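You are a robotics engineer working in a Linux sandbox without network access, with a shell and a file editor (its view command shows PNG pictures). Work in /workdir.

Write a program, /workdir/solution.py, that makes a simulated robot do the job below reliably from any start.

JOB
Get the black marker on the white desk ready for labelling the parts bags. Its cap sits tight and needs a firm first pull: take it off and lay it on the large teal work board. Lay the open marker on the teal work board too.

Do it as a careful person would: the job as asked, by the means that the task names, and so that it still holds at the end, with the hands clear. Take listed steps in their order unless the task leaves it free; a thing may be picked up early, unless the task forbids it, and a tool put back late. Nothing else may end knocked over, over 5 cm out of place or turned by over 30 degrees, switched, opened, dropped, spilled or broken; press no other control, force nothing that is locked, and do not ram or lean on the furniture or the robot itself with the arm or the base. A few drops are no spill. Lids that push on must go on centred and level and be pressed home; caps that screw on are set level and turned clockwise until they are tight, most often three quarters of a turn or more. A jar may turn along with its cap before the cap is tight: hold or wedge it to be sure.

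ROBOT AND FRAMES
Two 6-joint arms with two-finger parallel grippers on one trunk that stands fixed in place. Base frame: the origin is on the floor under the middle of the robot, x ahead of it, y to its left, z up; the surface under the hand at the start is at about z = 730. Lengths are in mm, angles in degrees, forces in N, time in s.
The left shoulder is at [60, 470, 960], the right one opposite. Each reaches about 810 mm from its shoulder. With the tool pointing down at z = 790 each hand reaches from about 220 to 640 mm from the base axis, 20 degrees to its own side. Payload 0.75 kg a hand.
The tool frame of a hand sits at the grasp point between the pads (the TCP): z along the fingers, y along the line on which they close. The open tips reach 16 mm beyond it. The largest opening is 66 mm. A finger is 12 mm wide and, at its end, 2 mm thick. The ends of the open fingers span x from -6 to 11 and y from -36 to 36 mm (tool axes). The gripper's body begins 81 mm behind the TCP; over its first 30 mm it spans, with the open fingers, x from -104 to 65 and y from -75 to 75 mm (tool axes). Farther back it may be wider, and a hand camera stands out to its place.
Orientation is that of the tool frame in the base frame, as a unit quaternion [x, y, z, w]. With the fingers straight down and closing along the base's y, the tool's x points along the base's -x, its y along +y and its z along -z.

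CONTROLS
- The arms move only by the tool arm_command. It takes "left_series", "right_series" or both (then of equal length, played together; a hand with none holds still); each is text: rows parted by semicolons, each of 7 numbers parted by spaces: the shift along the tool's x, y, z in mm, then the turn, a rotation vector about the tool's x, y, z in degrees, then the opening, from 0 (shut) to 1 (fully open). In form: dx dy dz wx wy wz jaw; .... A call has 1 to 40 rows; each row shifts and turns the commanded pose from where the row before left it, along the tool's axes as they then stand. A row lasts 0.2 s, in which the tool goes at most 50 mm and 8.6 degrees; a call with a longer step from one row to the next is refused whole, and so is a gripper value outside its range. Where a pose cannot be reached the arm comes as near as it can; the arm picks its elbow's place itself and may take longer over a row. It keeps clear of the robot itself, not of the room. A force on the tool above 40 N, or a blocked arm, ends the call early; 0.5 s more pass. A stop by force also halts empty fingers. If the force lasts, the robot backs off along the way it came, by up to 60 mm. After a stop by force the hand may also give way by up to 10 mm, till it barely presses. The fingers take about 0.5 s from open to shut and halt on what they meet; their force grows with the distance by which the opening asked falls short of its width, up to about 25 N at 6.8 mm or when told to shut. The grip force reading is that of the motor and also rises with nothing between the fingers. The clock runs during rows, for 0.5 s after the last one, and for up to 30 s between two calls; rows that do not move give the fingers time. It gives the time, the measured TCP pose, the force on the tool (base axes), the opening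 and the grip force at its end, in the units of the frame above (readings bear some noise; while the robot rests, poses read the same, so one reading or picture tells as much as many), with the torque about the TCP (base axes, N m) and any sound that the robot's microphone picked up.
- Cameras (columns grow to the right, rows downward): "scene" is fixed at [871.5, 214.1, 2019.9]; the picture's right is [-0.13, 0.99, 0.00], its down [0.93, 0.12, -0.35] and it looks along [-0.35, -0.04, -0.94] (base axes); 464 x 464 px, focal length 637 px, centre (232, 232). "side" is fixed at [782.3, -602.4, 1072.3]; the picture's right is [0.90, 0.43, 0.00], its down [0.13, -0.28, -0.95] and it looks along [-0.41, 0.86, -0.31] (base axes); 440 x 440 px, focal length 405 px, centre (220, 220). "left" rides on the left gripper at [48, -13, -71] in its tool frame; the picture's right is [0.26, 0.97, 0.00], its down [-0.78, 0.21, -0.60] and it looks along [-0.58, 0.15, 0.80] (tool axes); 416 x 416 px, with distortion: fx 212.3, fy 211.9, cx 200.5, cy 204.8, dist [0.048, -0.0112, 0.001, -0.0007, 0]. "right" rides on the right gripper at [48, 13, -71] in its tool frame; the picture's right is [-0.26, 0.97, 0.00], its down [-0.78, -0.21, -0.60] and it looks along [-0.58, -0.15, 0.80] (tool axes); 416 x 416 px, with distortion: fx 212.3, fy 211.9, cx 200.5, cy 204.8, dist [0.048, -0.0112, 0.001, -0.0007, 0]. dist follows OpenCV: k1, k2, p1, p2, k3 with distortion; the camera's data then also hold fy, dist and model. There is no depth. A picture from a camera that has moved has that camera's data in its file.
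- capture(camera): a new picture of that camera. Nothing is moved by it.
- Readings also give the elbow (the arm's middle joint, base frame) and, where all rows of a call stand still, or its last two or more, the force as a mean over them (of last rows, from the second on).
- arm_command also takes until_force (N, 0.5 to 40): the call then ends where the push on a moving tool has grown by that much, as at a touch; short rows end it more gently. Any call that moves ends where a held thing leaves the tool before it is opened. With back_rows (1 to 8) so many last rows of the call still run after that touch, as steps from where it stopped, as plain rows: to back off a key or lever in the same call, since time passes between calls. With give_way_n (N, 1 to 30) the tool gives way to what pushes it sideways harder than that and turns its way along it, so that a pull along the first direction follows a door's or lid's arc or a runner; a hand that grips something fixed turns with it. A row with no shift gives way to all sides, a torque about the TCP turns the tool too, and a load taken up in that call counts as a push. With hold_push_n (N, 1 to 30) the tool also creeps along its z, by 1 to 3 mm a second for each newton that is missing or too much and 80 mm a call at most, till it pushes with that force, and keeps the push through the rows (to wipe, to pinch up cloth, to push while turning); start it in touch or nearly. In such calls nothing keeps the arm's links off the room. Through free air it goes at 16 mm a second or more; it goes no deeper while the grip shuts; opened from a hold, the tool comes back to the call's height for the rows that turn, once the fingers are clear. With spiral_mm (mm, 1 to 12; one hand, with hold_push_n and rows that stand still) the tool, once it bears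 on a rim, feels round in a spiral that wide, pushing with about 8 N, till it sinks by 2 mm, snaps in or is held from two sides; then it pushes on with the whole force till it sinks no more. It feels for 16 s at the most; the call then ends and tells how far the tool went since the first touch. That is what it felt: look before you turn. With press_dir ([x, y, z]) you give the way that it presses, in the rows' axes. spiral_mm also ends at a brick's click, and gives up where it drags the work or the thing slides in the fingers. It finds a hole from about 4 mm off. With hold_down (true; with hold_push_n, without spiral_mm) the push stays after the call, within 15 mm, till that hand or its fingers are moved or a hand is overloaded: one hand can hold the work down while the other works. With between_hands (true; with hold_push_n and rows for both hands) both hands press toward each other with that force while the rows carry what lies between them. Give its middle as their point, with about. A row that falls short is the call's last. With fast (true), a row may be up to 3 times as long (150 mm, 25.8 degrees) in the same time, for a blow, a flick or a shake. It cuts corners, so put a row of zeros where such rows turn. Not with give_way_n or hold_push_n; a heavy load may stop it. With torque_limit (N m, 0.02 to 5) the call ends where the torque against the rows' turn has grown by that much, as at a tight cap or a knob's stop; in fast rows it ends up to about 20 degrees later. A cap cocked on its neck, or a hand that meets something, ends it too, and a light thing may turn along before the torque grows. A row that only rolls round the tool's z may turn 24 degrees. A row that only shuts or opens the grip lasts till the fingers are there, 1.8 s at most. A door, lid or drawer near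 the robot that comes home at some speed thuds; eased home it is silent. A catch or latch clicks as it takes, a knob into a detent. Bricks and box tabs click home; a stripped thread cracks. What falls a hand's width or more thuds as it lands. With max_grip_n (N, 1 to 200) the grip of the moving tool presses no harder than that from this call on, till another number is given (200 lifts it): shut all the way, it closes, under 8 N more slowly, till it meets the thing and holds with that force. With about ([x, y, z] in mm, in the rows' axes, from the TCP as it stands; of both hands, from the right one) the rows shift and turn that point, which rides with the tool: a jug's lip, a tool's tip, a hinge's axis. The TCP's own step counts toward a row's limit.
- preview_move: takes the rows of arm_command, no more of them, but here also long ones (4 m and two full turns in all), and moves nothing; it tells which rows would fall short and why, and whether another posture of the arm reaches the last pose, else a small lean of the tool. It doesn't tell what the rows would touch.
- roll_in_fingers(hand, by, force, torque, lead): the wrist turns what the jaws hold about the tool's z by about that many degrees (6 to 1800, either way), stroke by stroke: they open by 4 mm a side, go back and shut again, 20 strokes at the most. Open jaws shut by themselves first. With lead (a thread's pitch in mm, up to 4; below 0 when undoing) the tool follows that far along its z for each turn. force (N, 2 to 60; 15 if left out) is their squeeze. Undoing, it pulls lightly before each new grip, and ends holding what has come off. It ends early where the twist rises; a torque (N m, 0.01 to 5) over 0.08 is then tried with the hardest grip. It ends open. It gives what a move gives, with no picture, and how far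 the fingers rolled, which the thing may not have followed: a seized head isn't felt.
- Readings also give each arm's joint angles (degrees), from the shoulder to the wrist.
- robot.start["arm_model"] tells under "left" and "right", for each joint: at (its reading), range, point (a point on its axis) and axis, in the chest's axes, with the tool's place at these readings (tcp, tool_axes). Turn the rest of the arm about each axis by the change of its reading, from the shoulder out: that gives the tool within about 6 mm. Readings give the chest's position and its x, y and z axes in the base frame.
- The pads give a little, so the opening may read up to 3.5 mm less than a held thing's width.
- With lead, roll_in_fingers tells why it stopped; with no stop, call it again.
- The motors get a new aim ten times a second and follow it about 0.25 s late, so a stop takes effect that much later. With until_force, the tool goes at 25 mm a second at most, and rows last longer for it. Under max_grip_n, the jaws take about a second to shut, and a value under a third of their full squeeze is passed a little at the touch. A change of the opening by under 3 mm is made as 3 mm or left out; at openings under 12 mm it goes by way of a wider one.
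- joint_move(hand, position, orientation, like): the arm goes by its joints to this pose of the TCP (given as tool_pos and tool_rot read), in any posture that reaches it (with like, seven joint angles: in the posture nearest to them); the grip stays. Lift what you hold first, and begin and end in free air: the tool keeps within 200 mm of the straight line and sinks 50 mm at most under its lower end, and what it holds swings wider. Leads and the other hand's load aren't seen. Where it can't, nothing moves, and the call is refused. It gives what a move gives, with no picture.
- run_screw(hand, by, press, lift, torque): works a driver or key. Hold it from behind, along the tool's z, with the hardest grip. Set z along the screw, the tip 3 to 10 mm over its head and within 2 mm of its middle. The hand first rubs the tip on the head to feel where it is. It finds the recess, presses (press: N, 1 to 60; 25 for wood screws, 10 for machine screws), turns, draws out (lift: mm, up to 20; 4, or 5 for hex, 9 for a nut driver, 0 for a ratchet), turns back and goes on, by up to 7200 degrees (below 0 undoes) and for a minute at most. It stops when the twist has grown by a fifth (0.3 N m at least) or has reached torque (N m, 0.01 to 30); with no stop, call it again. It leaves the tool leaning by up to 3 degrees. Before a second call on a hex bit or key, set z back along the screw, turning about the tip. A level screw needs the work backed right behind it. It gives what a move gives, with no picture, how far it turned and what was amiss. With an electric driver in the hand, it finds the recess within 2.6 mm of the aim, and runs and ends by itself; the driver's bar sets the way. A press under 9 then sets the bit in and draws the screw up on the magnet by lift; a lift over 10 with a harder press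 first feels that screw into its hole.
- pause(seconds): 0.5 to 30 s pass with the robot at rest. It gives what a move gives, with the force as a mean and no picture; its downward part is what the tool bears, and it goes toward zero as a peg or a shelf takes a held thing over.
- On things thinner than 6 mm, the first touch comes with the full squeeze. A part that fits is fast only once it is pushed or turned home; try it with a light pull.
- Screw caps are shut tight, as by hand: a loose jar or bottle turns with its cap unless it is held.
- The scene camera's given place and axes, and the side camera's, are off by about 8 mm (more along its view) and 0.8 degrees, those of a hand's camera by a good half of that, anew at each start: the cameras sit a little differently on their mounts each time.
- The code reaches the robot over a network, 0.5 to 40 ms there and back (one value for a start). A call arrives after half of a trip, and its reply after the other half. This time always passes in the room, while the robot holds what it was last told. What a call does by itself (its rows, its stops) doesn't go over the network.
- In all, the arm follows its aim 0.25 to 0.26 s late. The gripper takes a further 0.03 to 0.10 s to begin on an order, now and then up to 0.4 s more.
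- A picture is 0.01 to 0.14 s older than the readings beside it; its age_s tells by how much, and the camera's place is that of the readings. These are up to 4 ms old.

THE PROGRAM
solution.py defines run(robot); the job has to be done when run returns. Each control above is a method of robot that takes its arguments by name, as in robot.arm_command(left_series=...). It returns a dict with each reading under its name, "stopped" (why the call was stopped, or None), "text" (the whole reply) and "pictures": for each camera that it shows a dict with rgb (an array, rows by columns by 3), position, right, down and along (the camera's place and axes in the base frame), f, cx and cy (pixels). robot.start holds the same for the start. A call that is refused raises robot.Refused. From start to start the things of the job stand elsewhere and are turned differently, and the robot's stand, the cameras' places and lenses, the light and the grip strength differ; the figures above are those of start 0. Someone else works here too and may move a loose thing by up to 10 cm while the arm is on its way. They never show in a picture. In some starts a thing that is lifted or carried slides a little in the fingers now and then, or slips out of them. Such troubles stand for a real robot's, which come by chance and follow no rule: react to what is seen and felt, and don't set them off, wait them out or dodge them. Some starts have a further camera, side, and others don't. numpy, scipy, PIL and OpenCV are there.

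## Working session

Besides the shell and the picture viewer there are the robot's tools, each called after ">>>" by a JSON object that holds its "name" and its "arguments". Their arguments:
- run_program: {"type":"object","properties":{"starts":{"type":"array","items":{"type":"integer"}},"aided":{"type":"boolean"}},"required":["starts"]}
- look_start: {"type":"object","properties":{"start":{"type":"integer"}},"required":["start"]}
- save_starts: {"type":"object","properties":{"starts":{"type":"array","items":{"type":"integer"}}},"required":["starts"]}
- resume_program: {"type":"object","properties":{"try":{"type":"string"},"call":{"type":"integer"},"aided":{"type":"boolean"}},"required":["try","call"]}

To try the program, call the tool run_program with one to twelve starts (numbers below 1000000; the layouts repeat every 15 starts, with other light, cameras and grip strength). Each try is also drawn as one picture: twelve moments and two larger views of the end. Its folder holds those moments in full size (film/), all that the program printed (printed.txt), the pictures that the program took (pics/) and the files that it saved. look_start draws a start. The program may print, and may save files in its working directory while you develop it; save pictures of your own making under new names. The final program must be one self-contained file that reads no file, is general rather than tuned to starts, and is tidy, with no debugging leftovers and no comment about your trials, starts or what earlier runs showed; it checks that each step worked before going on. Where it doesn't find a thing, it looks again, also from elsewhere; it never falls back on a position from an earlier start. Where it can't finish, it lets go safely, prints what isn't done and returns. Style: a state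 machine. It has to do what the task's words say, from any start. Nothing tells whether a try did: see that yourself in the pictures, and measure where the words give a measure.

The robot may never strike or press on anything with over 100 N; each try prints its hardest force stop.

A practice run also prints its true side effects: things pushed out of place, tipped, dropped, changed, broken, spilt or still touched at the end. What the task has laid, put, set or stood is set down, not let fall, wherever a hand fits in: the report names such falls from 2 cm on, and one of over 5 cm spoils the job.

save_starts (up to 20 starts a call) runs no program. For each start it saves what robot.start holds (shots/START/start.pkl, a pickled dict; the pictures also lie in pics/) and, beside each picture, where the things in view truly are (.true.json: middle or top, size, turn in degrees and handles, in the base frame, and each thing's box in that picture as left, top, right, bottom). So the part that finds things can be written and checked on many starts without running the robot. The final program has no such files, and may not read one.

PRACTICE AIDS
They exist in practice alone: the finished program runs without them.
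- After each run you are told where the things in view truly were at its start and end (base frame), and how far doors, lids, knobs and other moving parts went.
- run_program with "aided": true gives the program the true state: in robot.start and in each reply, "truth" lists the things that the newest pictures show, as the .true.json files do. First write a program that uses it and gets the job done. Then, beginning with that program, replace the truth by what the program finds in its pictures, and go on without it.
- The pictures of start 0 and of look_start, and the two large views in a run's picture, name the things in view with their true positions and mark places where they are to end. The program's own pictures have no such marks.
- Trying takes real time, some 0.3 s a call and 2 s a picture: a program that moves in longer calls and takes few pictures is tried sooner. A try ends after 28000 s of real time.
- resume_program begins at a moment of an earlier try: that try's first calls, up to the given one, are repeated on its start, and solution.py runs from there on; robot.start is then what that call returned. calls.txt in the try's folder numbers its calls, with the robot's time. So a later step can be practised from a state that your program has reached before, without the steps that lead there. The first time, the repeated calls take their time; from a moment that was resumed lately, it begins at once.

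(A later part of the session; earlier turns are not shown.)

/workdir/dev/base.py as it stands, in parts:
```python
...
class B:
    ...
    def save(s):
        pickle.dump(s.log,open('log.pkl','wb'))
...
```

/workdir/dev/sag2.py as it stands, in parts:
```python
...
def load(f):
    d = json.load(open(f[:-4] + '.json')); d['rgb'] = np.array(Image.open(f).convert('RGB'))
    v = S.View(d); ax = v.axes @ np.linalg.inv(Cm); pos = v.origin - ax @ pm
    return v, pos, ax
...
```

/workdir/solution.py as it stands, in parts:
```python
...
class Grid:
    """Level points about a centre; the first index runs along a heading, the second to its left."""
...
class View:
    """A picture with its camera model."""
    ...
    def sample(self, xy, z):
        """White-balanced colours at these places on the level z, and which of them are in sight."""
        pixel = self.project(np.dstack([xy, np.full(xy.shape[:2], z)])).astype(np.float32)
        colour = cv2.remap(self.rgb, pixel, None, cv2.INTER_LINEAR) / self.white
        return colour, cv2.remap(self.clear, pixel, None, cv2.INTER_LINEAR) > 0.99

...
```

>>> {"name": "run_program", "arguments": {"starts": [20011,21032,22053,23074,24095,25116,26137,27158,28179,29200,30221,31242], "aided": false}}

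```text
start 20011: the program ran to its end; ended at 115 s after 140 calls; force stops 0; side effects: none; picture: runs/026_start20011/film.png
truly, at the start (base frame, mm): black marker middle [391.0, 14.0, 735.0], turned 0.0 degrees; work board middle [637.0, 194.0, 736.0], turned 89.0 degrees; open plastic bag middle [500.0, 355.0, 789.0]; small plastic bag middle [508.0, 248.0, 744.0]; small plastic bag middle [513.0, 165.0, 744.0]; marker cap middle [391.0, 72.0, 736.0], turned 0.0 degrees; remote back cover middle [530.0, -135.0, 742.0], turned 170.0 degrees; bag of spare parts middle [700.0, 328.0, 772.0]; car remote middle [537.0, -136.0, 735.0], turned 170.0 degrees; remote back cover middle [560.0, -225.0, 742.0], turned -170.0 degrees; car remote middle [567.0, -224.0, 735.0], turned -170.0 degrees; remote back cover middle [625.0, -115.0, 742.0], turned 94.0 degrees; new remote shell middle [625.0, -122.0, 735.0], turned 94.0 degrees; coin cell middle [492.0, -365.0, 736.0], turned -90.0 degrees; plastic job tag middle [632.0, -230.0, 731.0], turned -94.0 degrees; coin cell middle [489.0, -395.0, 736.0], turned -90.0 degrees
truly, at the end (base frame, mm): black marker middle [524.0, 57.0, 747.0], turned -34.0 degrees; work board middle [637.0, 194.0, 736.0], turned 89.0 degrees; open plastic bag middle [500.0, 355.0, 789.0]; coin cell middle [492.0, -365.0, 736.0], turned -90.0 degrees; small plastic bag middle [508.0, 248.0, 744.0]; coin cell middle [489.0, -395.0, 736.0], turned -90.0 degrees; cell tray middle [490.0, -395.0, 733.0], turned 90.0 degrees; coin cell middle [492.0, -425.0, 736.0], turned -90.0 degrees; small plastic bag middle [513.0, 165.0, 744.0]; remote back cover middle [560.0, -225.0, 742.0], turned -170.0 degrees;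 car remote middle [567.0, -224.0, 735.0], turned -170.0 degrees; remote back cover middle [530.0, -135.0, 742.0], turned 170.0 degrees; marker cap middle [489.0, 87.0, 748.0], turned 30.0 degrees; car remote middle [537.0, -136.0, 735.0], turned 170.0 degrees; signal tester button middle [636.0, -325.0, 755.0], slid to -0.0 (shut 0.0, open 2.0); signal tester middle [630.0, -325.0, 741.0], turned -90.0 degrees
truly, parts that move: signal tester button slides from 0 (shut) to 2 (open) mm: -0 at the start, -0 to -0 on the way, -0 at the end
SURVEY
INSPECT
GRIP_BARREL
GRIP_CAP
PULL
LAY_CAP
LAY_MARKER
SURVEY
Done: the cap and the open marker lie on the work board.

start 21032: the program ran to its end; ended at 118 s after 141 calls; force stops 0; side effects: none; picture: runs/026_start21032/film.png
truly, at the start (base frame, mm): black marker middle [391.0, 14.0, 735.0], turned 0.0 degrees; work board middle [613.0, 196.0, 736.0], turned -90.0 degrees; open plastic bag middle [500.0, 355.0, 789.0]; small plastic bag middle [508.0, 248.0, 744.0]; marker cap middle [391.0, 72.0, 736.0], turned 0.0 degrees; small plastic bag middle [513.0, 165.0, 744.0]; remote back cover middle [530.0, -135.0, 742.0], turned 170.0 degrees; car remote middle [537.0, -136.0, 735.0], turned 170.0 degrees; bag of spare parts middle [701.0, 328.0, 771.0]; remote back cover middle [560.0, -225.0, 742.0], turned -170.0 degrees; car remote middle [567.0, -224.0, 735.0], turned -170.0 degrees; remote back cover middle [625.0, -115.0, 742.0], turned 94.0 degrees; new remote shell middle [625.0, -122.0, 735.0], turned 94.0 degrees
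truly, at the end (base frame, mm): black marker middle [507.0, 51.0, 747.0], turned -34.0 degrees; work board middle [613.0, 196.0, 736.0], turned -90.0 degrees; open plastic bag middle [500.0, 355.0, 789.0]; small plastic bag middle [508.0, 248.0, 744.0]; coin cell middle [492.0, -365.0, 736.0], turned -90.0 degrees; cell tray middle [490.0, -395.0, 733.0], turned 90.0 degrees; small plastic bag middle [513.0, 165.0, 744.0]; remote back cover middle [560.0, -225.0, 742.0], turned -170.0 degrees; marker cap middle [470.0, 88.0, 748.0], turned 23.0 degrees; car remote middle [567.0, -224.0, 735.0], turned -170.0 degrees; remote back cover middle [530.0, -135.0, 742.0], turned 170.0 degrees; car remote middle [537.0, -136.0, 735.0], turned 170.0 degrees; signal tester button middle [636.0, -325.0, 755.0], slid to -0.0 (shut 0.0, open 2.0); signal tester middle [630.0, -325.0, 741.0], turned -90.0 degrees; cell tester middle [615.0, -415.0, 742.0], turned -90.0 degrees; plastic job tag middle [632.0, -230.0, 731.0], turned -94.0 degrees
truly, parts that move: signal tester button slides from 0 (shut) to 2 (open) mm: -0 at the start, -0 to -0 on the way, -0 at the end
SURVEY
INSPECT
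GRIP_BARREL
GRIP_CAP
PULL
LAY_CAP
LAY_MARKER
SURVEY
Done: the cap and the open marker lie on the work board.

start 22053: the program ran to its end; ended at 123 s after 146 calls; force stops 0; side effects: none; picture: runs/026_start22053/film.png
truly, at the start (base frame, mm): black marker middle [441.0, -36.0, 735.0], turned 0.0 degrees; work board middle [668.0, 136.0, 736.0], turned 94.0 degrees; marker cap middle [441.0, 23.0, 736.0], turned 0.0 degrees; open plastic bag middle [550.0, 306.0, 789.0]; small plastic bag middle [558.0, 198.0, 744.0]; small plastic bag middle [563.0, 115.0, 744.0]; remote back cover middle [580.0, -185.0, 742.0], turned 170.0 degrees; car remote middle [587.0, -186.0, 735.0], turned 170.0 degrees; remote back cover middle [610.0, -275.0, 742.0], turned -170.0 degrees; bag of spare parts middle [752.0, 278.0, 771.0]
truly, at the end (base frame, mm): black marker middle [562.0, -6.0, 747.0], turned -18.0 degrees; work board middle [669.0, 136.0, 736.0], turned 94.0 degrees; open plastic bag middle [550.0, 306.0, 789.0]; small plastic bag middle [558.0, 199.0, 744.0]; coin cell middle [542.0, -415.0, 736.0], turned -90.0 degrees; coin cell middle [539.0, -445.0, 736.0], turned -90.0 degrees; cell tray middle [540.0, -445.0, 733.0], turned 90.0 degrees; remote back cover middle [580.0, -185.0, 742.0], turned 170.0 degrees; car remote middle [587.0, -186.0, 735.0], turned 170.0 degrees; remote back cover middle [610.0, -275.0, 742.0], turned -170.0 degrees; coin cell middle [542.0, -475.0, 736.0], turned -90.0 degrees; car remote middle [617.0, -274.0, 735.0], turned -170.0 degrees; small plastic bag middle [564.0, 115.0, 744.0]; marker cap middle [528.0, 43.0, 748.0], turned 28.0 degrees; plastic job tag middle [682.0, -280.0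, 731.0], turned -94.0 degrees; signal tester button middle [686.0, -375.0, 755.0], slid to -0.0 (shut 0.0, open 2.0)
truly, parts that move: signal tester button slides from 0 (shut) to 2 (open) mm: -0 at the start, -0 to -0 on the way, -0 at the end
SURVEY
INSPECT
GRIP_BARREL
GRIP_CAP
PULL
LAY_CAP
LAY_MARKER
SURVEY
Done: the cap and the open marker lie on the work board.

start 23074: the program ran to its end; ended at 137 s after 167 calls; force stops 0; side effects: none; picture: runs/026_start23074/film.png
truly, at the start (base frame, mm): black marker middle [441.0, 14.0, 735.0], turned 0.0 degrees; work board middle [688.0, 178.0, 736.0], turned 89.0 degrees; open plastic bag middle [550.0, 355.0, 789.0]; small plastic bag middle [558.0, 248.0, 744.0]; remote back cover middle [580.0, -135.0, 742.0], turned 170.0 degrees; car remote middle [587.0, -136.0, 735.0], turned 170.0 degrees; marker cap middle [441.0, 72.0, 736.0], turned 0.0 degrees; small plastic bag middle [563.0, 165.0, 744.0]; remote back cover middle [610.0, -225.0, 742.0], turned -170.0 degrees; car remote middle [617.0, -224.0, 735.0], turned -170.0 degrees; remote back cover middle [675.0, -115.0, 742.0], turned 94.0 degrees; new remote shell middle [675.0, -122.0, 735.0], turned 94.0 degrees; coin cell middle [542.0, -365.0, 736.0], turned -90.0 degrees; plastic job tag middle [682.0, -230.0, 731.0], turned -94.0 degrees; bag of spare parts middle [750.0, 328.0, 772.0]; coin cell middle [539.0, -395.0, 736.0], turned -90.0 degrees
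truly, at the end (base frame, mm): black marker middle [575.0, 54.0, 747.0], turned -34.0 degrees; work board middle [684.0, 179.0, 736.0], turned 88.0 degrees; open plastic bag middle [548.0, 357.0, 789.0]; small plastic bag middle [555.0, 250.0, 744.0]; coin cell middle [542.0, -365.0, 736.0], turned -90.0 degrees; coin cell middle [539.0, -395.0, 736.0], turned -90.0 degrees; cell tray middle [540.0, -395.0, 733.0], turned 90.0 degrees; coin cell middle [542.0, -425.0, 736.0], turned -90.0 degrees; small plastic bag middle [559.0, 166.0, 744.0]; remote back cover middle [610.0, -225.0, 742.0], turned -170.0 degrees; remote back cover middle [580.0, -135.0, 742.0], turned 170.0 degrees; car remote middle [617.0, -224.0, 735.0], turned -170.0 degrees; marker cap middle [540.0, 80.0, 748.0], turned 29.0 degrees; car remote middle [587.0, -136.0, 735.0], turned 170.0 degrees; signal tester button middle [686.0, -325.0, 755.0], slid to -0.0 (shut 0.0, open 2.0); signal tester middle [680.0, -325.0, 741.0], turned -90.0 degrees
truly, parts that move: signal tester button slides from 0 (shut) to 2 (open) mm: -0 at the start, -0 to -0 on the way, -0 at the end
SURVEY
INSPECT
GRIP_BARREL
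GRIP_CAP
PULL
LAY_CAP
LAY_MARKER
SURVEY
Done: the cap and the open marker lie on the work board.

start 24095: the program ran to its end; ended at 119 s after 142 calls; force stops 0; side effects: none; picture: runs/026_start24095/film.png
truly, at the start (base frame, mm): black marker middle [391.0, 64.0, 735.0], turned 0.0 degrees; work board middle [638.0, 228.0, 736.0], turned 89.0 degrees; open plastic bag middle [500.0, 405.0, 789.0]; small plastic bag middle [508.0, 298.0, 744.0]; small plastic bag middle [513.0, 215.0, 744.0]; remote back cover middle [530.0, -85.0, 742.0], turned 170.0 degrees; car remote middle [537.0, -86.0, 735.0], turned 170.0 degrees; marker cap middle [391.0, 123.0, 736.0], turned 0.0 degrees; remote back cover middle [560.0, -175.0, 742.0], turned -170.0 degrees; bag of spare parts middle [700.0, 378.0, 772.0]; car remote middle [567.0, -174.0, 735.0], turned -170.0 degrees; remote back cover middle [625.0, -65.0, 742.0], turned 94.0 degrees; coin cell middle [492.0, -315.0, 736.0], turned -90.0 degrees; new remote shell middle [626.0, -72.0, 735.0], turned 94.0 degrees; coin cell middle [489.0, -345.0, 736.0], turned -90.0 degrees; cell tray middle [490.0, -345.0, 733.0], turned 90.0 degrees
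truly, at the end (base frame, mm): black marker middle [526.0, 88.0, 747.0], turned -30.0 degrees; work board middle [639.0, 228.0, 736.0], turned 89.0 degrees; open plastic bag middle [500.0, 405.0, 789.0]; coin cell middle [492.0, -315.0, 736.0], turned -90.0 degrees; coin cell middle [489.0, -345.0, 736.0], turned -90.0 degrees; small plastic bag middle [508.0, 298.0, 744.0]; cell tray middle [490.0, -345.0, 733.0], turned 90.0 degrees; coin cell middle [492.0, -375.0, 736.0], turned -90.0 degrees; small plastic bag middle [513.0, 214.0, 744.0]; marker cap middle [489.0, 151.0, 748.0], turned 33.0 degrees; remote back cover middle [560.0, -175.0, 742.0], turned -170.0 degrees; car remote middle [567.0, -174.0, 735.0], turned -170.0 degrees; remote back cover middle [530.0, -85.0, 742.0], turned 170.0 degrees; car remote middle [537.0, -86.0, 735.0], turned 170.0 degrees; cell tester middle [615.0, -365.0, 742.0], turned -90.0 degrees; signal tester button middle [636.0, -275.0, 755.0], slid to -0.0 (shut 0.0, open 2.0)
truly, parts that move: cell tester button slides from 0 (shut) to 2 (open) mm: -0 at the start, -0 to -0 on the way, -0 at the end; signal tester button slides from 0 (shut) to 2 (open) mm: -0 at the start, -0 to -0 on the way, -0 at the end
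SURVEY
INSPECT
GRIP_BARREL
GRIP_CAP
PULL
LAY_CAP
LAY_MARKER
SURVEY
Done: the cap and the open marker lie on the work board.

start 25116: the program ran to its end; ended at 126 s after 152 calls; force stops 0; side effects: none; picture: runs/026_start25116/film.png
truly, at the start (base frame, mm): black marker middle [391.0, 14.0, 735.0], turned 0.0 degrees; work board middle [638.0, 178.0, 736.0], turned 89.0 degrees; open plastic bag middle [500.0, 355.0, 789.0]; small plastic bag middle [508.0, 248.0, 744.0]; small plastic bag middle [513.0, 165.0, 744.0]; marker cap middle [391.0, 72.0, 736.0], turned 0.0 degrees; remote back cover middle [530.0, -135.0, 742.0], turned 170.0 degrees; bag of spare parts middle [700.0, 328.0, 772.0]; car remote middle [537.0, -136.0, 735.0], turned 170.0 degrees; remote back cover middle [560.0, -225.0, 742.0], turned -170.0 degrees; car remote middle [567.0, -224.0, 735.0], turned -170.0 degrees; remote back cover middle [625.0, -115.0, 742.0], turned 94.0 degrees; new remote shell middle [625.0, -122.0, 735.0], turned 94.0 degrees; coin cell middle [492.0, -365.0, 736.0], turned -90.0 degrees; plastic job tag middle [632.0, -230.0, 731.0], turned -94.0 degrees; coin cell middle [489.0, -395.0, 736.0], turned -90.0 degrees
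truly, at the end (base frame, mm): black marker middle [515.0, 43.0, 747.0], turned -20.0 degrees; work board middle [643.0, 181.0, 736.0], turned 90.0 degrees; open plastic bag middle [502.0, 356.0, 789.0]; coin cell middle [492.0, -365.0, 736.0], turned -90.0 degrees; small plastic bag middle [511.0, 249.0, 744.0]; coin cell middle [489.0, -395.0, 736.0], turned -90.0 degrees; cell tray middle [490.0, -395.0, 733.0], turned 90.0 degrees; coin cell middle [492.0, -425.0, 736.0], turned -90.0 degrees; small plastic bag middle [516.0, 166.0, 744.0]; remote back cover middle [560.0, -225.0, 742.0], turned -170.0 degrees; car remote middle [567.0, -224.0, 735.0], turned -170.0 degrees; remote back cover middle [530.0, -135.0, 742.0], turned 170.0 degrees; car remote middle [537.0, -136.0, 735.0], turned 170.0 degrees; signal tester button middle [636.0, -325.0, 755.0], slid to -0.0 (shut 0.0, open 2.0); signal tester middle [630.0, -325.0, 741.0], turned -90.0 degrees; plastic job tag middle [632.0, -230.0, 731.0], turned -94.0 degrees
truly, parts that move: signal tester button slides from 0 (shut) to 2 (open) mm: -0 at the start, -0 to -0 on the way, -0 at the end
SURVEY
INSPECT
GRIP_BARREL
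GRIP_CAP
PULL
LAY_CAP
LAY_MARKER
SURVEY
Done: the cap and the open marker lie on the work board.

start 26137: the program ran to its end; ended at 119 s after 142 calls; force stops 0; side effects: none; picture: runs/026_start26137/film.png
truly, at the start (base frame, mm): black marker middle [441.0, 14.0, 735.0], turned 0.0 degrees; work board middle [688.0, 178.0, 736.0], turned 89.0 degrees; remote back cover middle [580.0, -135.0, 742.0], turned 170.0 degrees; car remote middle [587.0, -136.0, 735.0], turned 170.0 degrees; marker cap middle [441.0, 72.0, 736.0], turned 0.0 degrees; remote back cover middle [610.0, -225.0, 742.0], turned -170.0 degrees; car remote middle [617.0, -224.0, 735.0], turned -170.0 degrees; open plastic bag middle [550.0, 355.0, 789.0]; small plastic bag middle [563.0, 165.0, 744.0]; small plastic bag middle [558.0, 248.0, 744.0]; remote back cover middle [675.0, -115.0, 742.0], turned 94.0 degrees; new remote shell middle [675.0, -122.0, 735.0], turned 94.0 degrees; coin cell middle [542.0, -365.0, 736.0], turned -90.0 degrees; plastic job tag middle [682.0, -230.0, 731.0], turned -94.0 degrees; coin cell middle [539.0, -395.0, 736.0], turned -90.0 degrees; cell tray middle [540.0, -395.0, 733.0], turned 90.0 degrees
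truly, at the end (base frame, mm): black marker middle [569.0, 45.0, 747.0], turned -17.0 degrees; work board middle [688.0, 178.0, 736.0], turned 89.0 degrees; open plastic bag middle [550.0, 355.0, 789.0]; coin cell middle [542.0, -365.0, 736.0], turned -90.0 degrees; small plastic bag middle [558.0, 248.0, 744.0]; coin cell middle [539.0, -395.0, 736.0], turned -90.0 degrees; cell tray middle [540.0, -395.0, 733.0], turned 90.0 degrees; coin cell middle [542.0, -425.0, 736.0], turned -90.0 degrees; small plastic bag middle [563.0, 165.0, 744.0]; remote back cover middle [610.0, -225.0, 742.0], turned -170.0 degrees; marker cap middle [534.0, 73.0, 748.0], turned 32.0 degrees; car remote middle [617.0, -224.0, 735.0], turned -170.0 degrees; remote back cover middle [580.0, -135.0, 742.0], turned 170.0 degrees; car remote middle [587.0, -136.0, 735.0], turned 170.0 degrees; signal tester middle [680.0, -325.0, 741.0], turned -90.0 degrees; remote shell middle [607.0, -519.0, 741.0], turned 176.0 degrees
truly, parts that move: signal tester button slides from 0 (shut) to 2 (open) mm: -0 at the start, -0 to -0 on the way, -0 at the end
SURVEY
INSPECT
GRIP_BARREL
GRIP_CAP
PULL
LAY_CAP
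LAY_MARKER
SURVEY
Done: the cap and the open marker lie on the work board.

start 27158: the program ran to its end; ended at 127 s after 152 calls; force stops 0; side effects: none; picture: runs/026_start27158/film.png
truly, at the start (base frame, mm): black marker middle [391.0, 64.0, 735.0], turned 0.0 degrees; work board middle [638.0, 228.0, 736.0], turned 89.0 degrees; open plastic bag middle [500.0, 405.0, 789.0]; marker cap middle [391.0, 122.0, 736.0], turned 0.0 degrees; small plastic bag middle [508.0, 298.0, 744.0]; small plastic bag middle [513.0, 215.0, 744.0]; remote back cover middle [530.0, -85.0, 742.0], turned 170.0 degrees; car remote middle [537.0, -86.0, 735.0], turned 170.0 degrees; remote back cover middle [560.0, -175.0, 742.0], turned -170.0 degrees; car remote middle [567.0, -174.0, 735.0], turned -170.0 degrees; remote back cover middle [625.0, -65.0, 742.0], turned 94.0 degrees; new remote shell middle [625.0, -72.0, 735.0], turned 94.0 degrees; bag of spare parts middle [700.0, 378.0, 772.0]; coin cell middle [492.0, -315.0, 736.0], turned -90.0 degrees; coin cell middle [489.0, -345.0, 736.0], turned -90.0 degrees; plastic job tag middle [632.0, -180.0, 731.0], turned -94.0 degrees
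truly, at the end (base frame, mm): black marker middle [514.0, 95.0, 747.0], turned -20.0 degrees; work board middle [638.0, 228.0, 736.0], turned 89.0 degrees; coin cell middle [492.0, -315.0, 736.0], turned -90.0 degrees; open plastic bag middle [500.0, 405.0, 789.0]; cell tray middle [490.0, -345.0, 733.0], turned 90.0 degrees; small plastic bag middle [508.0, 298.0, 744.0]; small plastic bag middle [513.0, 215.0, 744.0]; remote back cover middle [560.0, -175.0, 742.0], turned -170.0 degrees; car remote middle [567.0, -174.0, 735.0], turned -170.0 degrees; remote back cover middle [530.0, -85.0, 742.0], turned 170.0 degrees; car remote middle [537.0, -86.0, 735.0], turned 170.0 degrees; remote shell middle [557.0, -469.0, 741.0], turned 176.0 degrees; cell tester middle [615.0, -365.0, 742.0], turned -90.0 degrees; signal tester middle [630.0, -275.0, 741.0], turned -90.0 degrees; plastic job tag middle [632.0, -180.0, 731.0], turned -94.0 degrees; remote shell middle [557.0, -527.0, 741.0], turned 1.0 degrees
truly, parts that move: signal tester button slides from 0 (shut) to 2 (open) mm: -0 at the start, -0 to -0 on the way, -0 at the end
SURVEY
INSPECT
GRIP_BARREL
GRIP_CAP
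PULL
LAY_CAP
LAY_MARKER
SURVEY
Done: the cap and the open marker lie on the work board.

start 28179: the program ran to its end; ended at 117 s after 143 calls; force stops 0; side effects: none; picture: runs/026_start28179/film.png
truly, at the start (base frame, mm): black marker middle [391.0, 14.0, 735.0], turned 0.0 degrees; work board middle [638.0, 178.0, 736.0], turned 89.0 degrees; open plastic bag middle [500.0, 355.0, 789.0]; small plastic bag middle [508.0, 248.0, 744.0]; remote back cover middle [530.0, -135.0, 742.0], turned 170.0 degrees; small plastic bag middle [513.0, 165.0, 744.0]; car remote middle [537.0, -136.0, 735.0], turned 170.0 degrees; marker cap middle [391.0, 72.0, 736.0], turned 0.0 degrees; remote back cover middle [560.0, -225.0, 742.0], turned -170.0 degrees; car remote middle [567.0, -224.0, 735.0], turned -170.0 degrees; remote back cover middle [625.0, -115.0, 742.0], turned 94.0 degrees; new remote shell middle [625.0, -122.0, 735.0], turned 94.0 degrees; plastic job tag middle [632.0, -230.0, 731.0], turned -94.0 degrees; coin cell middle [492.0, -365.0, 736.0], turned -90.0 degrees; bag of spare parts middle [700.0, 328.0, 772.0]; plastic job tag middle [679.0, -218.0, 731.0], turned -87.0 degrees
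truly, at the end (base frame, mm): black marker middle [516.0, 46.0, 747.0], turned -25.0 degrees; work board middle [640.0, 179.0, 736.0], turned 89.0 degrees; open plastic bag middle [501.0, 355.0, 789.0]; small plastic bag middle [509.0, 248.0, 744.0]; coin cell middle [492.0, -365.0, 736.0], turned -90.0 degrees; coin cell middle [489.0, -395.0, 736.0], turned -90.0 degrees; cell tray middle [490.0, -395.0, 733.0], turned 90.0 degrees; small plastic bag middle [514.0, 165.0, 744.0]; remote back cover middle [560.0, -225.0, 742.0], turned -170.0 degrees; car remote middle [567.0, -224.0, 735.0], turned -170.0 degrees; remote back cover middle [530.0, -135.0, 742.0], turned 170.0 degrees; car remote middle [537.0, -136.0, 735.0], turned 170.0 degrees; marker cap middle [488.0, 70.0, 748.0], turned 23.0 degrees; signal tester button middle [636.0, -325.0, 755.0], slid to -0.0 (shut 0.0, open 2.0); signal tester middle [630.0, -325.0, 741.0], turned -90.0 degrees; plastic job tag middle [632.0, -230.0, 731.0], turned -94.0 degrees
truly, parts that move: signal tester button slides from 0 (shut) to 2 (open) mm: -0 at the start, -0 to -0 on the way, -0 at the end
SURVEY
INSPECT
GRIP_BARREL
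GRIP_CAP
PULL
LAY_CAP
LAY_MARKER
SURVEY
Done: the cap and the open marker lie on the work board.

start 29200: the program ran to its end; ended at 127 s after 152 calls; force stops 0; side effects: none; picture: runs/026_start29200/film.png
truly, at the start (base frame, mm): black marker middle [391.0, 64.0, 735.0], turned 0.0 degrees; work board middle [638.0, 228.0, 736.0], turned 89.0 degrees; open plastic bag middle [500.0, 405.0, 789.0]; marker cap middle [391.0, 122.0, 736.0], turned 0.0 degrees; small plastic bag middle [508.0, 298.0, 744.0]; remote back cover middle [530.0, -85.0, 742.0], turned 170.0 degrees; small plastic bag middle [513.0, 215.0, 744.0]; car remote middle [537.0, -86.0, 735.0], turned 170.0 degrees; remote back cover middle [560.0, -175.0, 742.0], turned -170.0 degrees; car remote middle [567.0, -174.0, 735.0], turned -170.0 degrees; coin cell middle [492.0, -315.0, 736.0], turned -90.0 degrees; remote back cover middle [625.0, -65.0, 742.0], turned 94.0 degrees; new remote shell middle [625.0, -72.0, 735.0], turned 94.0 degrees; coin cell middle [489.0, -345.0, 736.0], turned -90.0 degrees; cell tray middle [490.0, -345.0, 733.0], turned 90.0 degrees; bag of spare parts middle [700.0, 378.0, 772.0]
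truly, at the end (base frame, mm): black marker middle [521.0, 96.0, 747.0], turned -25.0 degrees; work board middle [638.0, 228.0, 736.0], turned 89.0 degrees; coin cell middle [492.0, -315.0, 736.0], turned -90.0 degrees; open plastic bag middle [500.0, 405.0, 789.0]; coin cell middle [489.0, -345.0, 736.0], turned -90.0 degrees; cell tray middle [490.0, -345.0, 733.0], turned 90.0 degrees; small plastic bag middle [508.0, 298.0, 744.0]; coin cell middle [492.0, -375.0, 736.0], turned -90.0 degrees; small plastic bag middle [513.0, 215.0, 744.0]; remote back cover middle [560.0, -175.0, 742.0], turned -170.0 degrees; car remote middle [567.0, -174.0, 735.0], turned -170.0 degrees; remote back cover middle [530.0, -85.0, 742.0], turned 170.0 degrees; remote shell middle [557.0, -469.0, 741.0], turned 176.0 degrees; car remote middle [537.0, -86.0, 735.0], turned 170.0 degrees; cell tester button middle [621.0, -365.0, 755.0], slid to -0.0 (shut 0.0, open 2.0); cell tester middle [615.0, -365.0, 742.0], turned -90.0 degrees
truly, parts that move: cell tester button slides from 0 (shut) to 2 (open) mm: -0 at the start, -0 to -0 on the way, -0 at the end; signal tester button slides from 0 (shut) to 2 (open) mm: -0 at the start, -0 to -0 on the way, -0 at the end
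SURVEY
INSPECT
GRIP_BARREL
GRIP_CAP
PULL
LAY_CAP
LAY_MARKER
SURVEY
Done: the cap and the open marker lie on the work board.

start 30221: the program ran to its end; ended at 129 s after 160 calls; force stops 0; side effects: none; picture: runs/026_start30221/film.png
truly, at the start (base frame, mm): black marker middle [391.0, 14.0, 735.0], turned 0.0 degrees; work board middle [638.0, 178.0, 736.0], turned 89.0 degrees; open plastic bag middle [500.0, 355.0, 789.0]; small plastic bag middle [508.0, 248.0, 744.0]; small plastic bag middle [513.0, 165.0, 744.0]; remote back cover middle [530.0, -135.0, 742.0], turned 170.0 degrees; car remote middle [537.0, -136.0, 735.0], turned 170.0 degrees; marker cap middle [391.0, 72.0, 736.0], turned 0.0 degrees; remote back cover middle [560.0, -225.0, 742.0], turned -170.0 degrees; car remote middle [567.0, -224.0, 735.0], turned -170.0 degrees; bag of spare parts middle [700.0, 328.0, 772.0]; remote back cover middle [625.0, -115.0, 742.0], turned 94.0 degrees; new remote shell middle [625.0, -122.0, 735.0], turned 94.0 degrees; plastic job tag middle [632.0, -230.0, 731.0], turned -94.0 degrees; coin cell middle [492.0, -365.0, 736.0], turned -90.0 degrees; coin cell middle [489.0, -395.0, 736.0], turned -90.0 degrees
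truly, at the end (base frame, mm): black marker middle [531.0, 44.0, 747.0], turned -29.0 degrees; work board middle [639.0, 176.0, 736.0], turned 90.0 degrees; open plastic bag middle [499.0, 353.0, 789.0]; small plastic bag middle [508.0, 246.0, 744.0]; coin cell middle [492.0, -365.0, 736.0], turned -90.0 degrees; coin cell middle [489.0, -395.0, 736.0], turned -90.0 degrees; cell tray middle [490.0, -395.0, 733.0], turned 90.0 degrees; small plastic bag middle [512.0, 162.0, 744.0]; coin cell middle [492.0, -425.0, 736.0], turned -90.0 degrees; remote back cover middle [560.0, -225.0, 742.0], turned -170.0 degrees; car remote middle [567.0, -224.0, 735.0], turned -170.0 degrees; remote back cover middle [530.0, -135.0, 742.0], turned 170.0 degrees; marker cap middle [490.0, 81.0, 748.0], turned 28.0 degrees; car remote middle [537.0, -136.0, 735.0], turned 170.0 degrees; signal tester button middle [636.0, -325.0, 755.0], slid to -0.0 (shut 0.0, open 2.0); signal tester middle [630.0, -325.0, 741.0], turned -90.0 degrees
truly, parts that move: signal tester button slides from 0 (shut) to 2 (open) mm: -0 at the start, -0 to -0 on the way, -0 at the end
SURVEY
INSPECT
GRIP_BARREL
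GRIP_CAP
PULL
LAY_CAP
LAY_MARKER
SURVEY
Done: the cap and the open marker lie on the work board.

start 31242: the program ran to its end; ended at 153 s after 194 calls; force stops 0; side effects: none; picture: runs/026_start31242/film.png
truly, at the start (base frame, mm): black marker middle [391.0, 14.0, 735.0], turned 0.0 degrees; work board middle [638.0, 178.0, 736.0], turned 89.0 degrees; open plastic bag middle [500.0, 355.0, 789.0]; small plastic bag middle [508.0, 248.0, 744.0]; remote back cover middle [530.0, -135.0, 742.0], turned 170.0 degrees; car remote middle [537.0, -136.0, 735.0], turned 170.0 degrees; small plastic bag middle [513.0, 165.0, 744.0]; marker cap middle [391.0, 72.0, 736.0], turned 0.0 degrees; remote back cover middle [560.0, -225.0, 742.0], turned -170.0 degrees; car remote middle [567.0, -224.0, 735.0], turned -170.0 degrees; remote back cover middle [625.0, -115.0, 742.0], turned 94.0 degrees; bag of spare parts middle [700.0, 328.0, 772.0]; new remote shell middle [625.0, -122.0, 735.0], turned 94.0 degrees; plastic job tag middle [632.0, -230.0, 731.0], turned -94.0 degrees; coin cell middle [492.0, -365.0, 736.0], turned -90.0 degrees; plastic job tag middle [679.0, -218.0, 731.0], turned -87.0 degrees
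truly, at the end (base frame, mm): black marker middle [516.0, 36.0, 747.0], turned -21.0 degrees; work board middle [638.0, 178.0, 736.0], turned 89.0 degrees; open plastic bag middle [500.0, 355.0, 789.0]; small plastic bag middle [508.0, 248.0, 744.0]; coin cell middle [492.0, -365.0, 736.0], turned -90.0 degrees; cell tray middle [490.0, -395.0, 733.0], turned 90.0 degrees; small plastic bag middle [513.0, 164.0, 744.0]; remote back cover middle [560.0, -225.0, 742.0], turned -170.0 degrees; car remote middle [567.0, -224.0, 735.0], turned -170.0 degrees; remote back cover middle [530.0, -135.0, 742.0], turned 170.0 degrees; marker cap middle [491.0, 94.0, 748.0], turned 33.0 degrees; car remote middle [537.0, -136.0, 735.0], turned 170.0 degrees; signal tester button middle [636.0, -325.0, 755.0], slid to -0.0 (shut 0.0, open 2.0); signal tester middle [630.0, -325.0, 741.0], turned -90.0 degrees; plastic job tag middle [632.0, -230.0, 731.0], turned -94.0 degrees; cell tester middle [615.0, -415.0, 742.0], turned -90.0 degrees
truly, parts that move: signal tester button slides from 0 (shut) to 2 (open) mm: -0 at the start, -0 to -0 on the way, -0 at the end
SURVEY
INSPECT
GRIP_BARREL
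GRIP_CAP
PULL
LAY_CAP
LAY_MARKER
SURVEY
Done: the cap and the open marker lie on the work board.
```

```bash
cd /workdir && cat > dev/ends.py <<'EOF'
import sys, glob, json
sys.path.insert(0, '/workdir')
import numpy as np, cv2
from PIL import Image, ImageDraw
import solution as S
runs = sorted(glob.glob('/workdir/runs/026_*'))
W = Image.new('RGB', (400 * 4, 400 * 3))
for i, r in enumerate(runs):
    f = sorted(glob.glob(r + '/pics/*_right.png'))[-1]
    im = Image.open(f).convert('RGB').resize((400, 400))
    im = Image.fromarray((255 * (np.asarray(im) / 255.) ** 0.7).astype(np.uint8))
    ImageDraw.Draw(im).text((5, 385), r.split('/')[-1] + ' ' + f.split('/')[-1], fill=(255, 255, 0))
    W.paste(im, (400 * (i % 4), 400 * (i // 4)))
W.save('/workdir/dev/ends_hand.png')
W = Image.new('RGB', (400 * 4, 400 * 3))
for i, r in enumerate(runs):
    f = sorted(glob.glob(r + '/pics/*_scene.png'))[-1]
    d = json.load(open(f[:-4] + '.json')); d['rgb'] = np.array(Image.open(f).convert('RGB'))
    v = S.View(d); g = S.Grid((540, 70), 160, 160, 0.8)
    c, _ = v.sample(g.xy, 745.)
    im = Image.fromarray((255 * np.clip(c, 0, 1) ** 0.7).astype(np.uint8)).crop((0, 0, 400, 400))
    ImageDraw.Draw(im).text((5, 5), r.split('/')[-1] + ' ' + f.split('/')[-1], fill=(255, 0, 0))
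    W.paste(im, (400 * (i % 4), 400 * (i // 4)))
W.save('/workdir/dev/ends_scene.png')
EOF
python3 dev/ends.py; grep capture runs/026_start31242/calls.txt | tr '\n' ';'; echo; ls runs/026_start31242/pics | grep png | tr '\n' ' '; echo; cmp solution.py runs/026_start31242/solution.py && echo "solution.py is the file that ran"
```

```text
3 6.7 s capture;5 10.5 s capture;8 13.6 s capture;22 23.1 s capture;41 36.8 s capture;44 40.3 s capture;47 43.1 s capture;63 54.5 s capture;81 67.2 s capture;99 80.2 s capture;112 90.8 s capture;132 107.5 s capture;134 110.2 s capture;143 116.6 s capture;145 117.6 s capture;147 118.5 s capture;149 119.5 s capture;151 120.5 s capture;153 121.5 s capture;155 122.4 s capture;157 123.3 s capture;163 127.6 s capture;165 128.6 s capture;192 149.8 s capture;194 153.1 s capture;
000_left.png 000_right.png 000_scene.png 000_side.png 004_scene.png 006_right.png 010_right.png 025_right.png 047_right.png 050_left.png 054_left.png 072_left.png 092_left.png 112_scene.png 127_left.png 150_left.png 152_scene.png 162_right.png 164_right.png 166_right.png 168_right.png 170_right.png 172_right.png 174_right.png 177_right.png 183_right.png 185_right.png 215_right.png 218_scene.png 
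solution.py is the file that ran
```

View /workdir/dev/ends_scene.png

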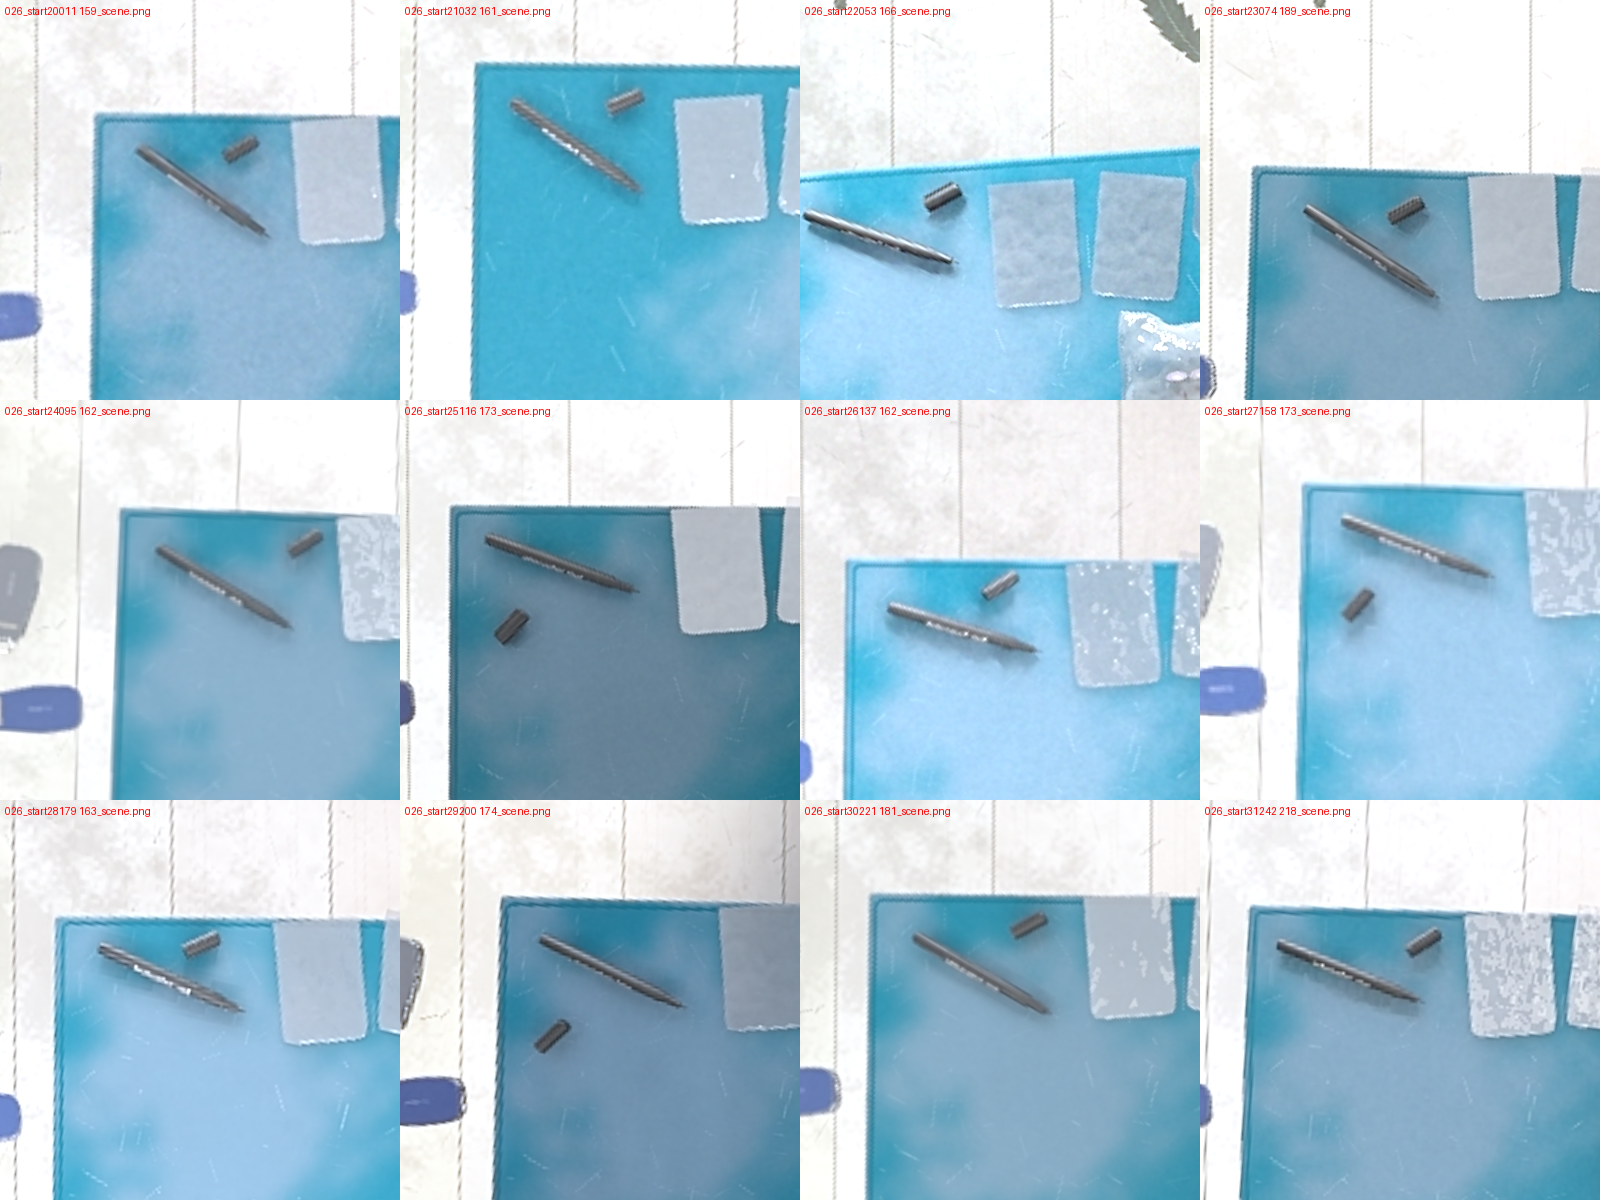

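View /workdir/dev/ends_hand.png

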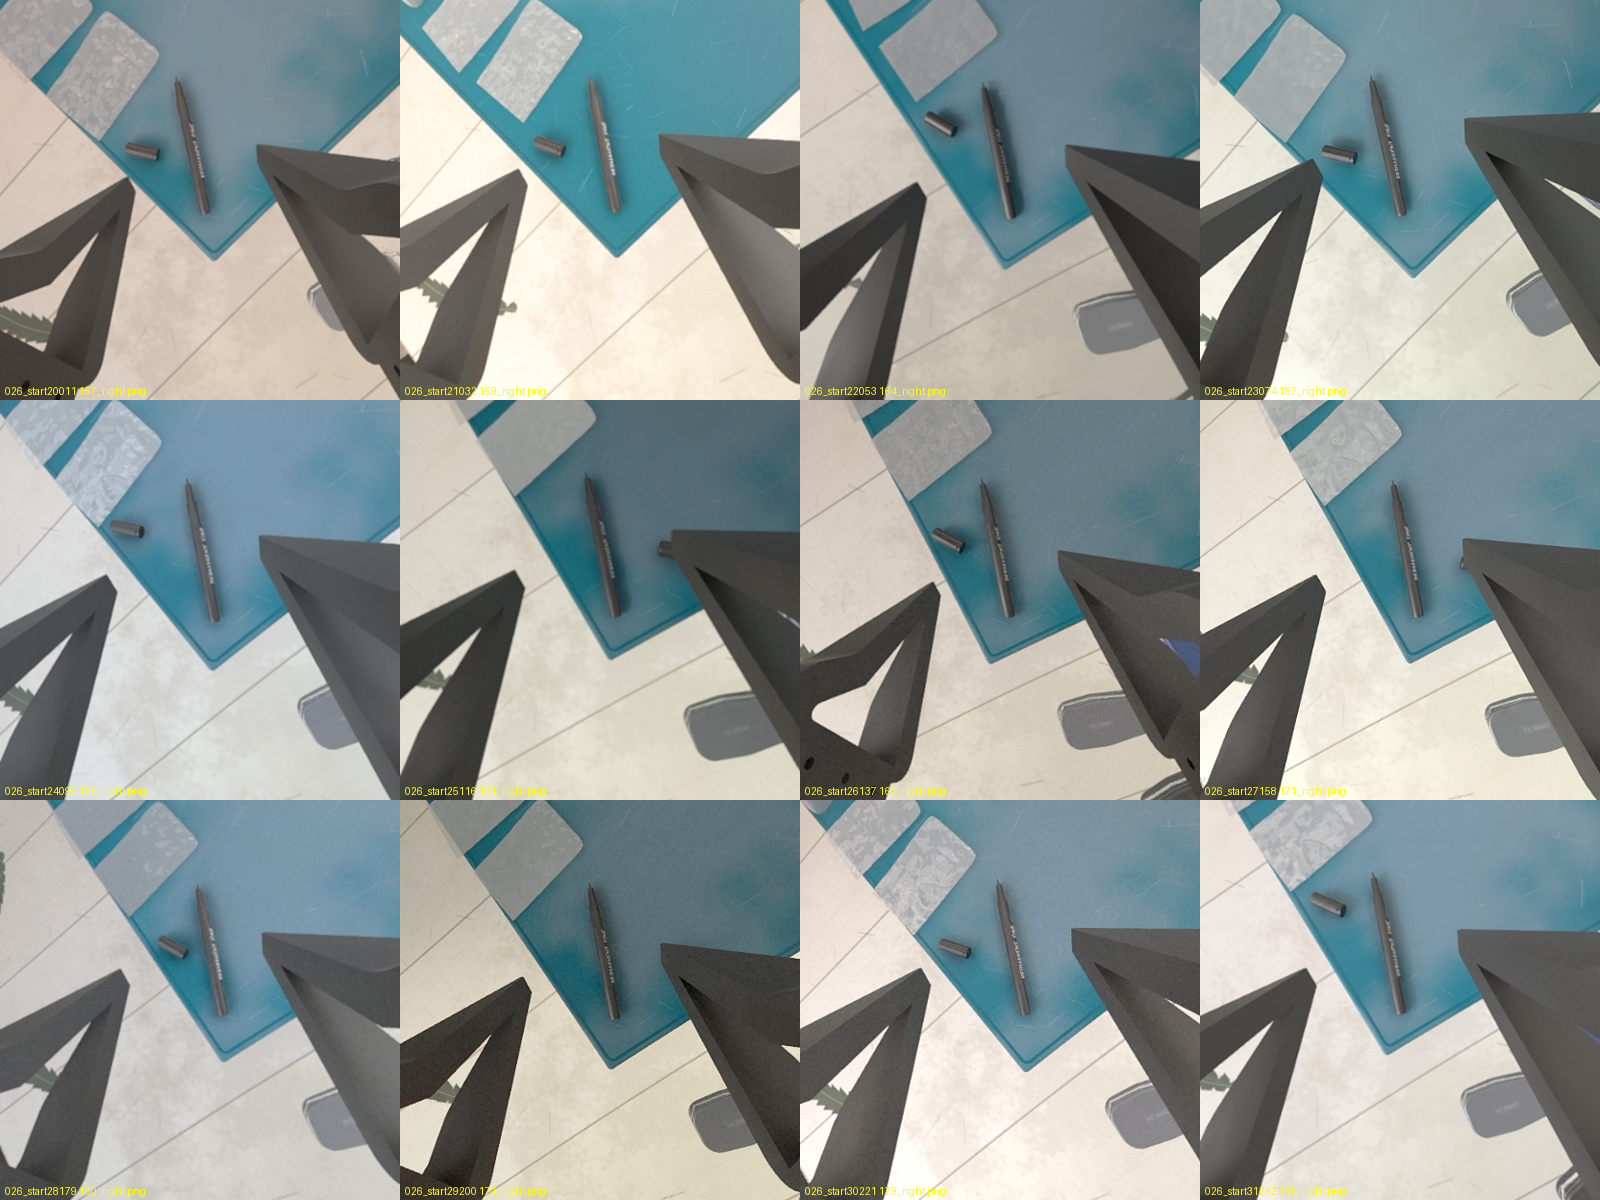

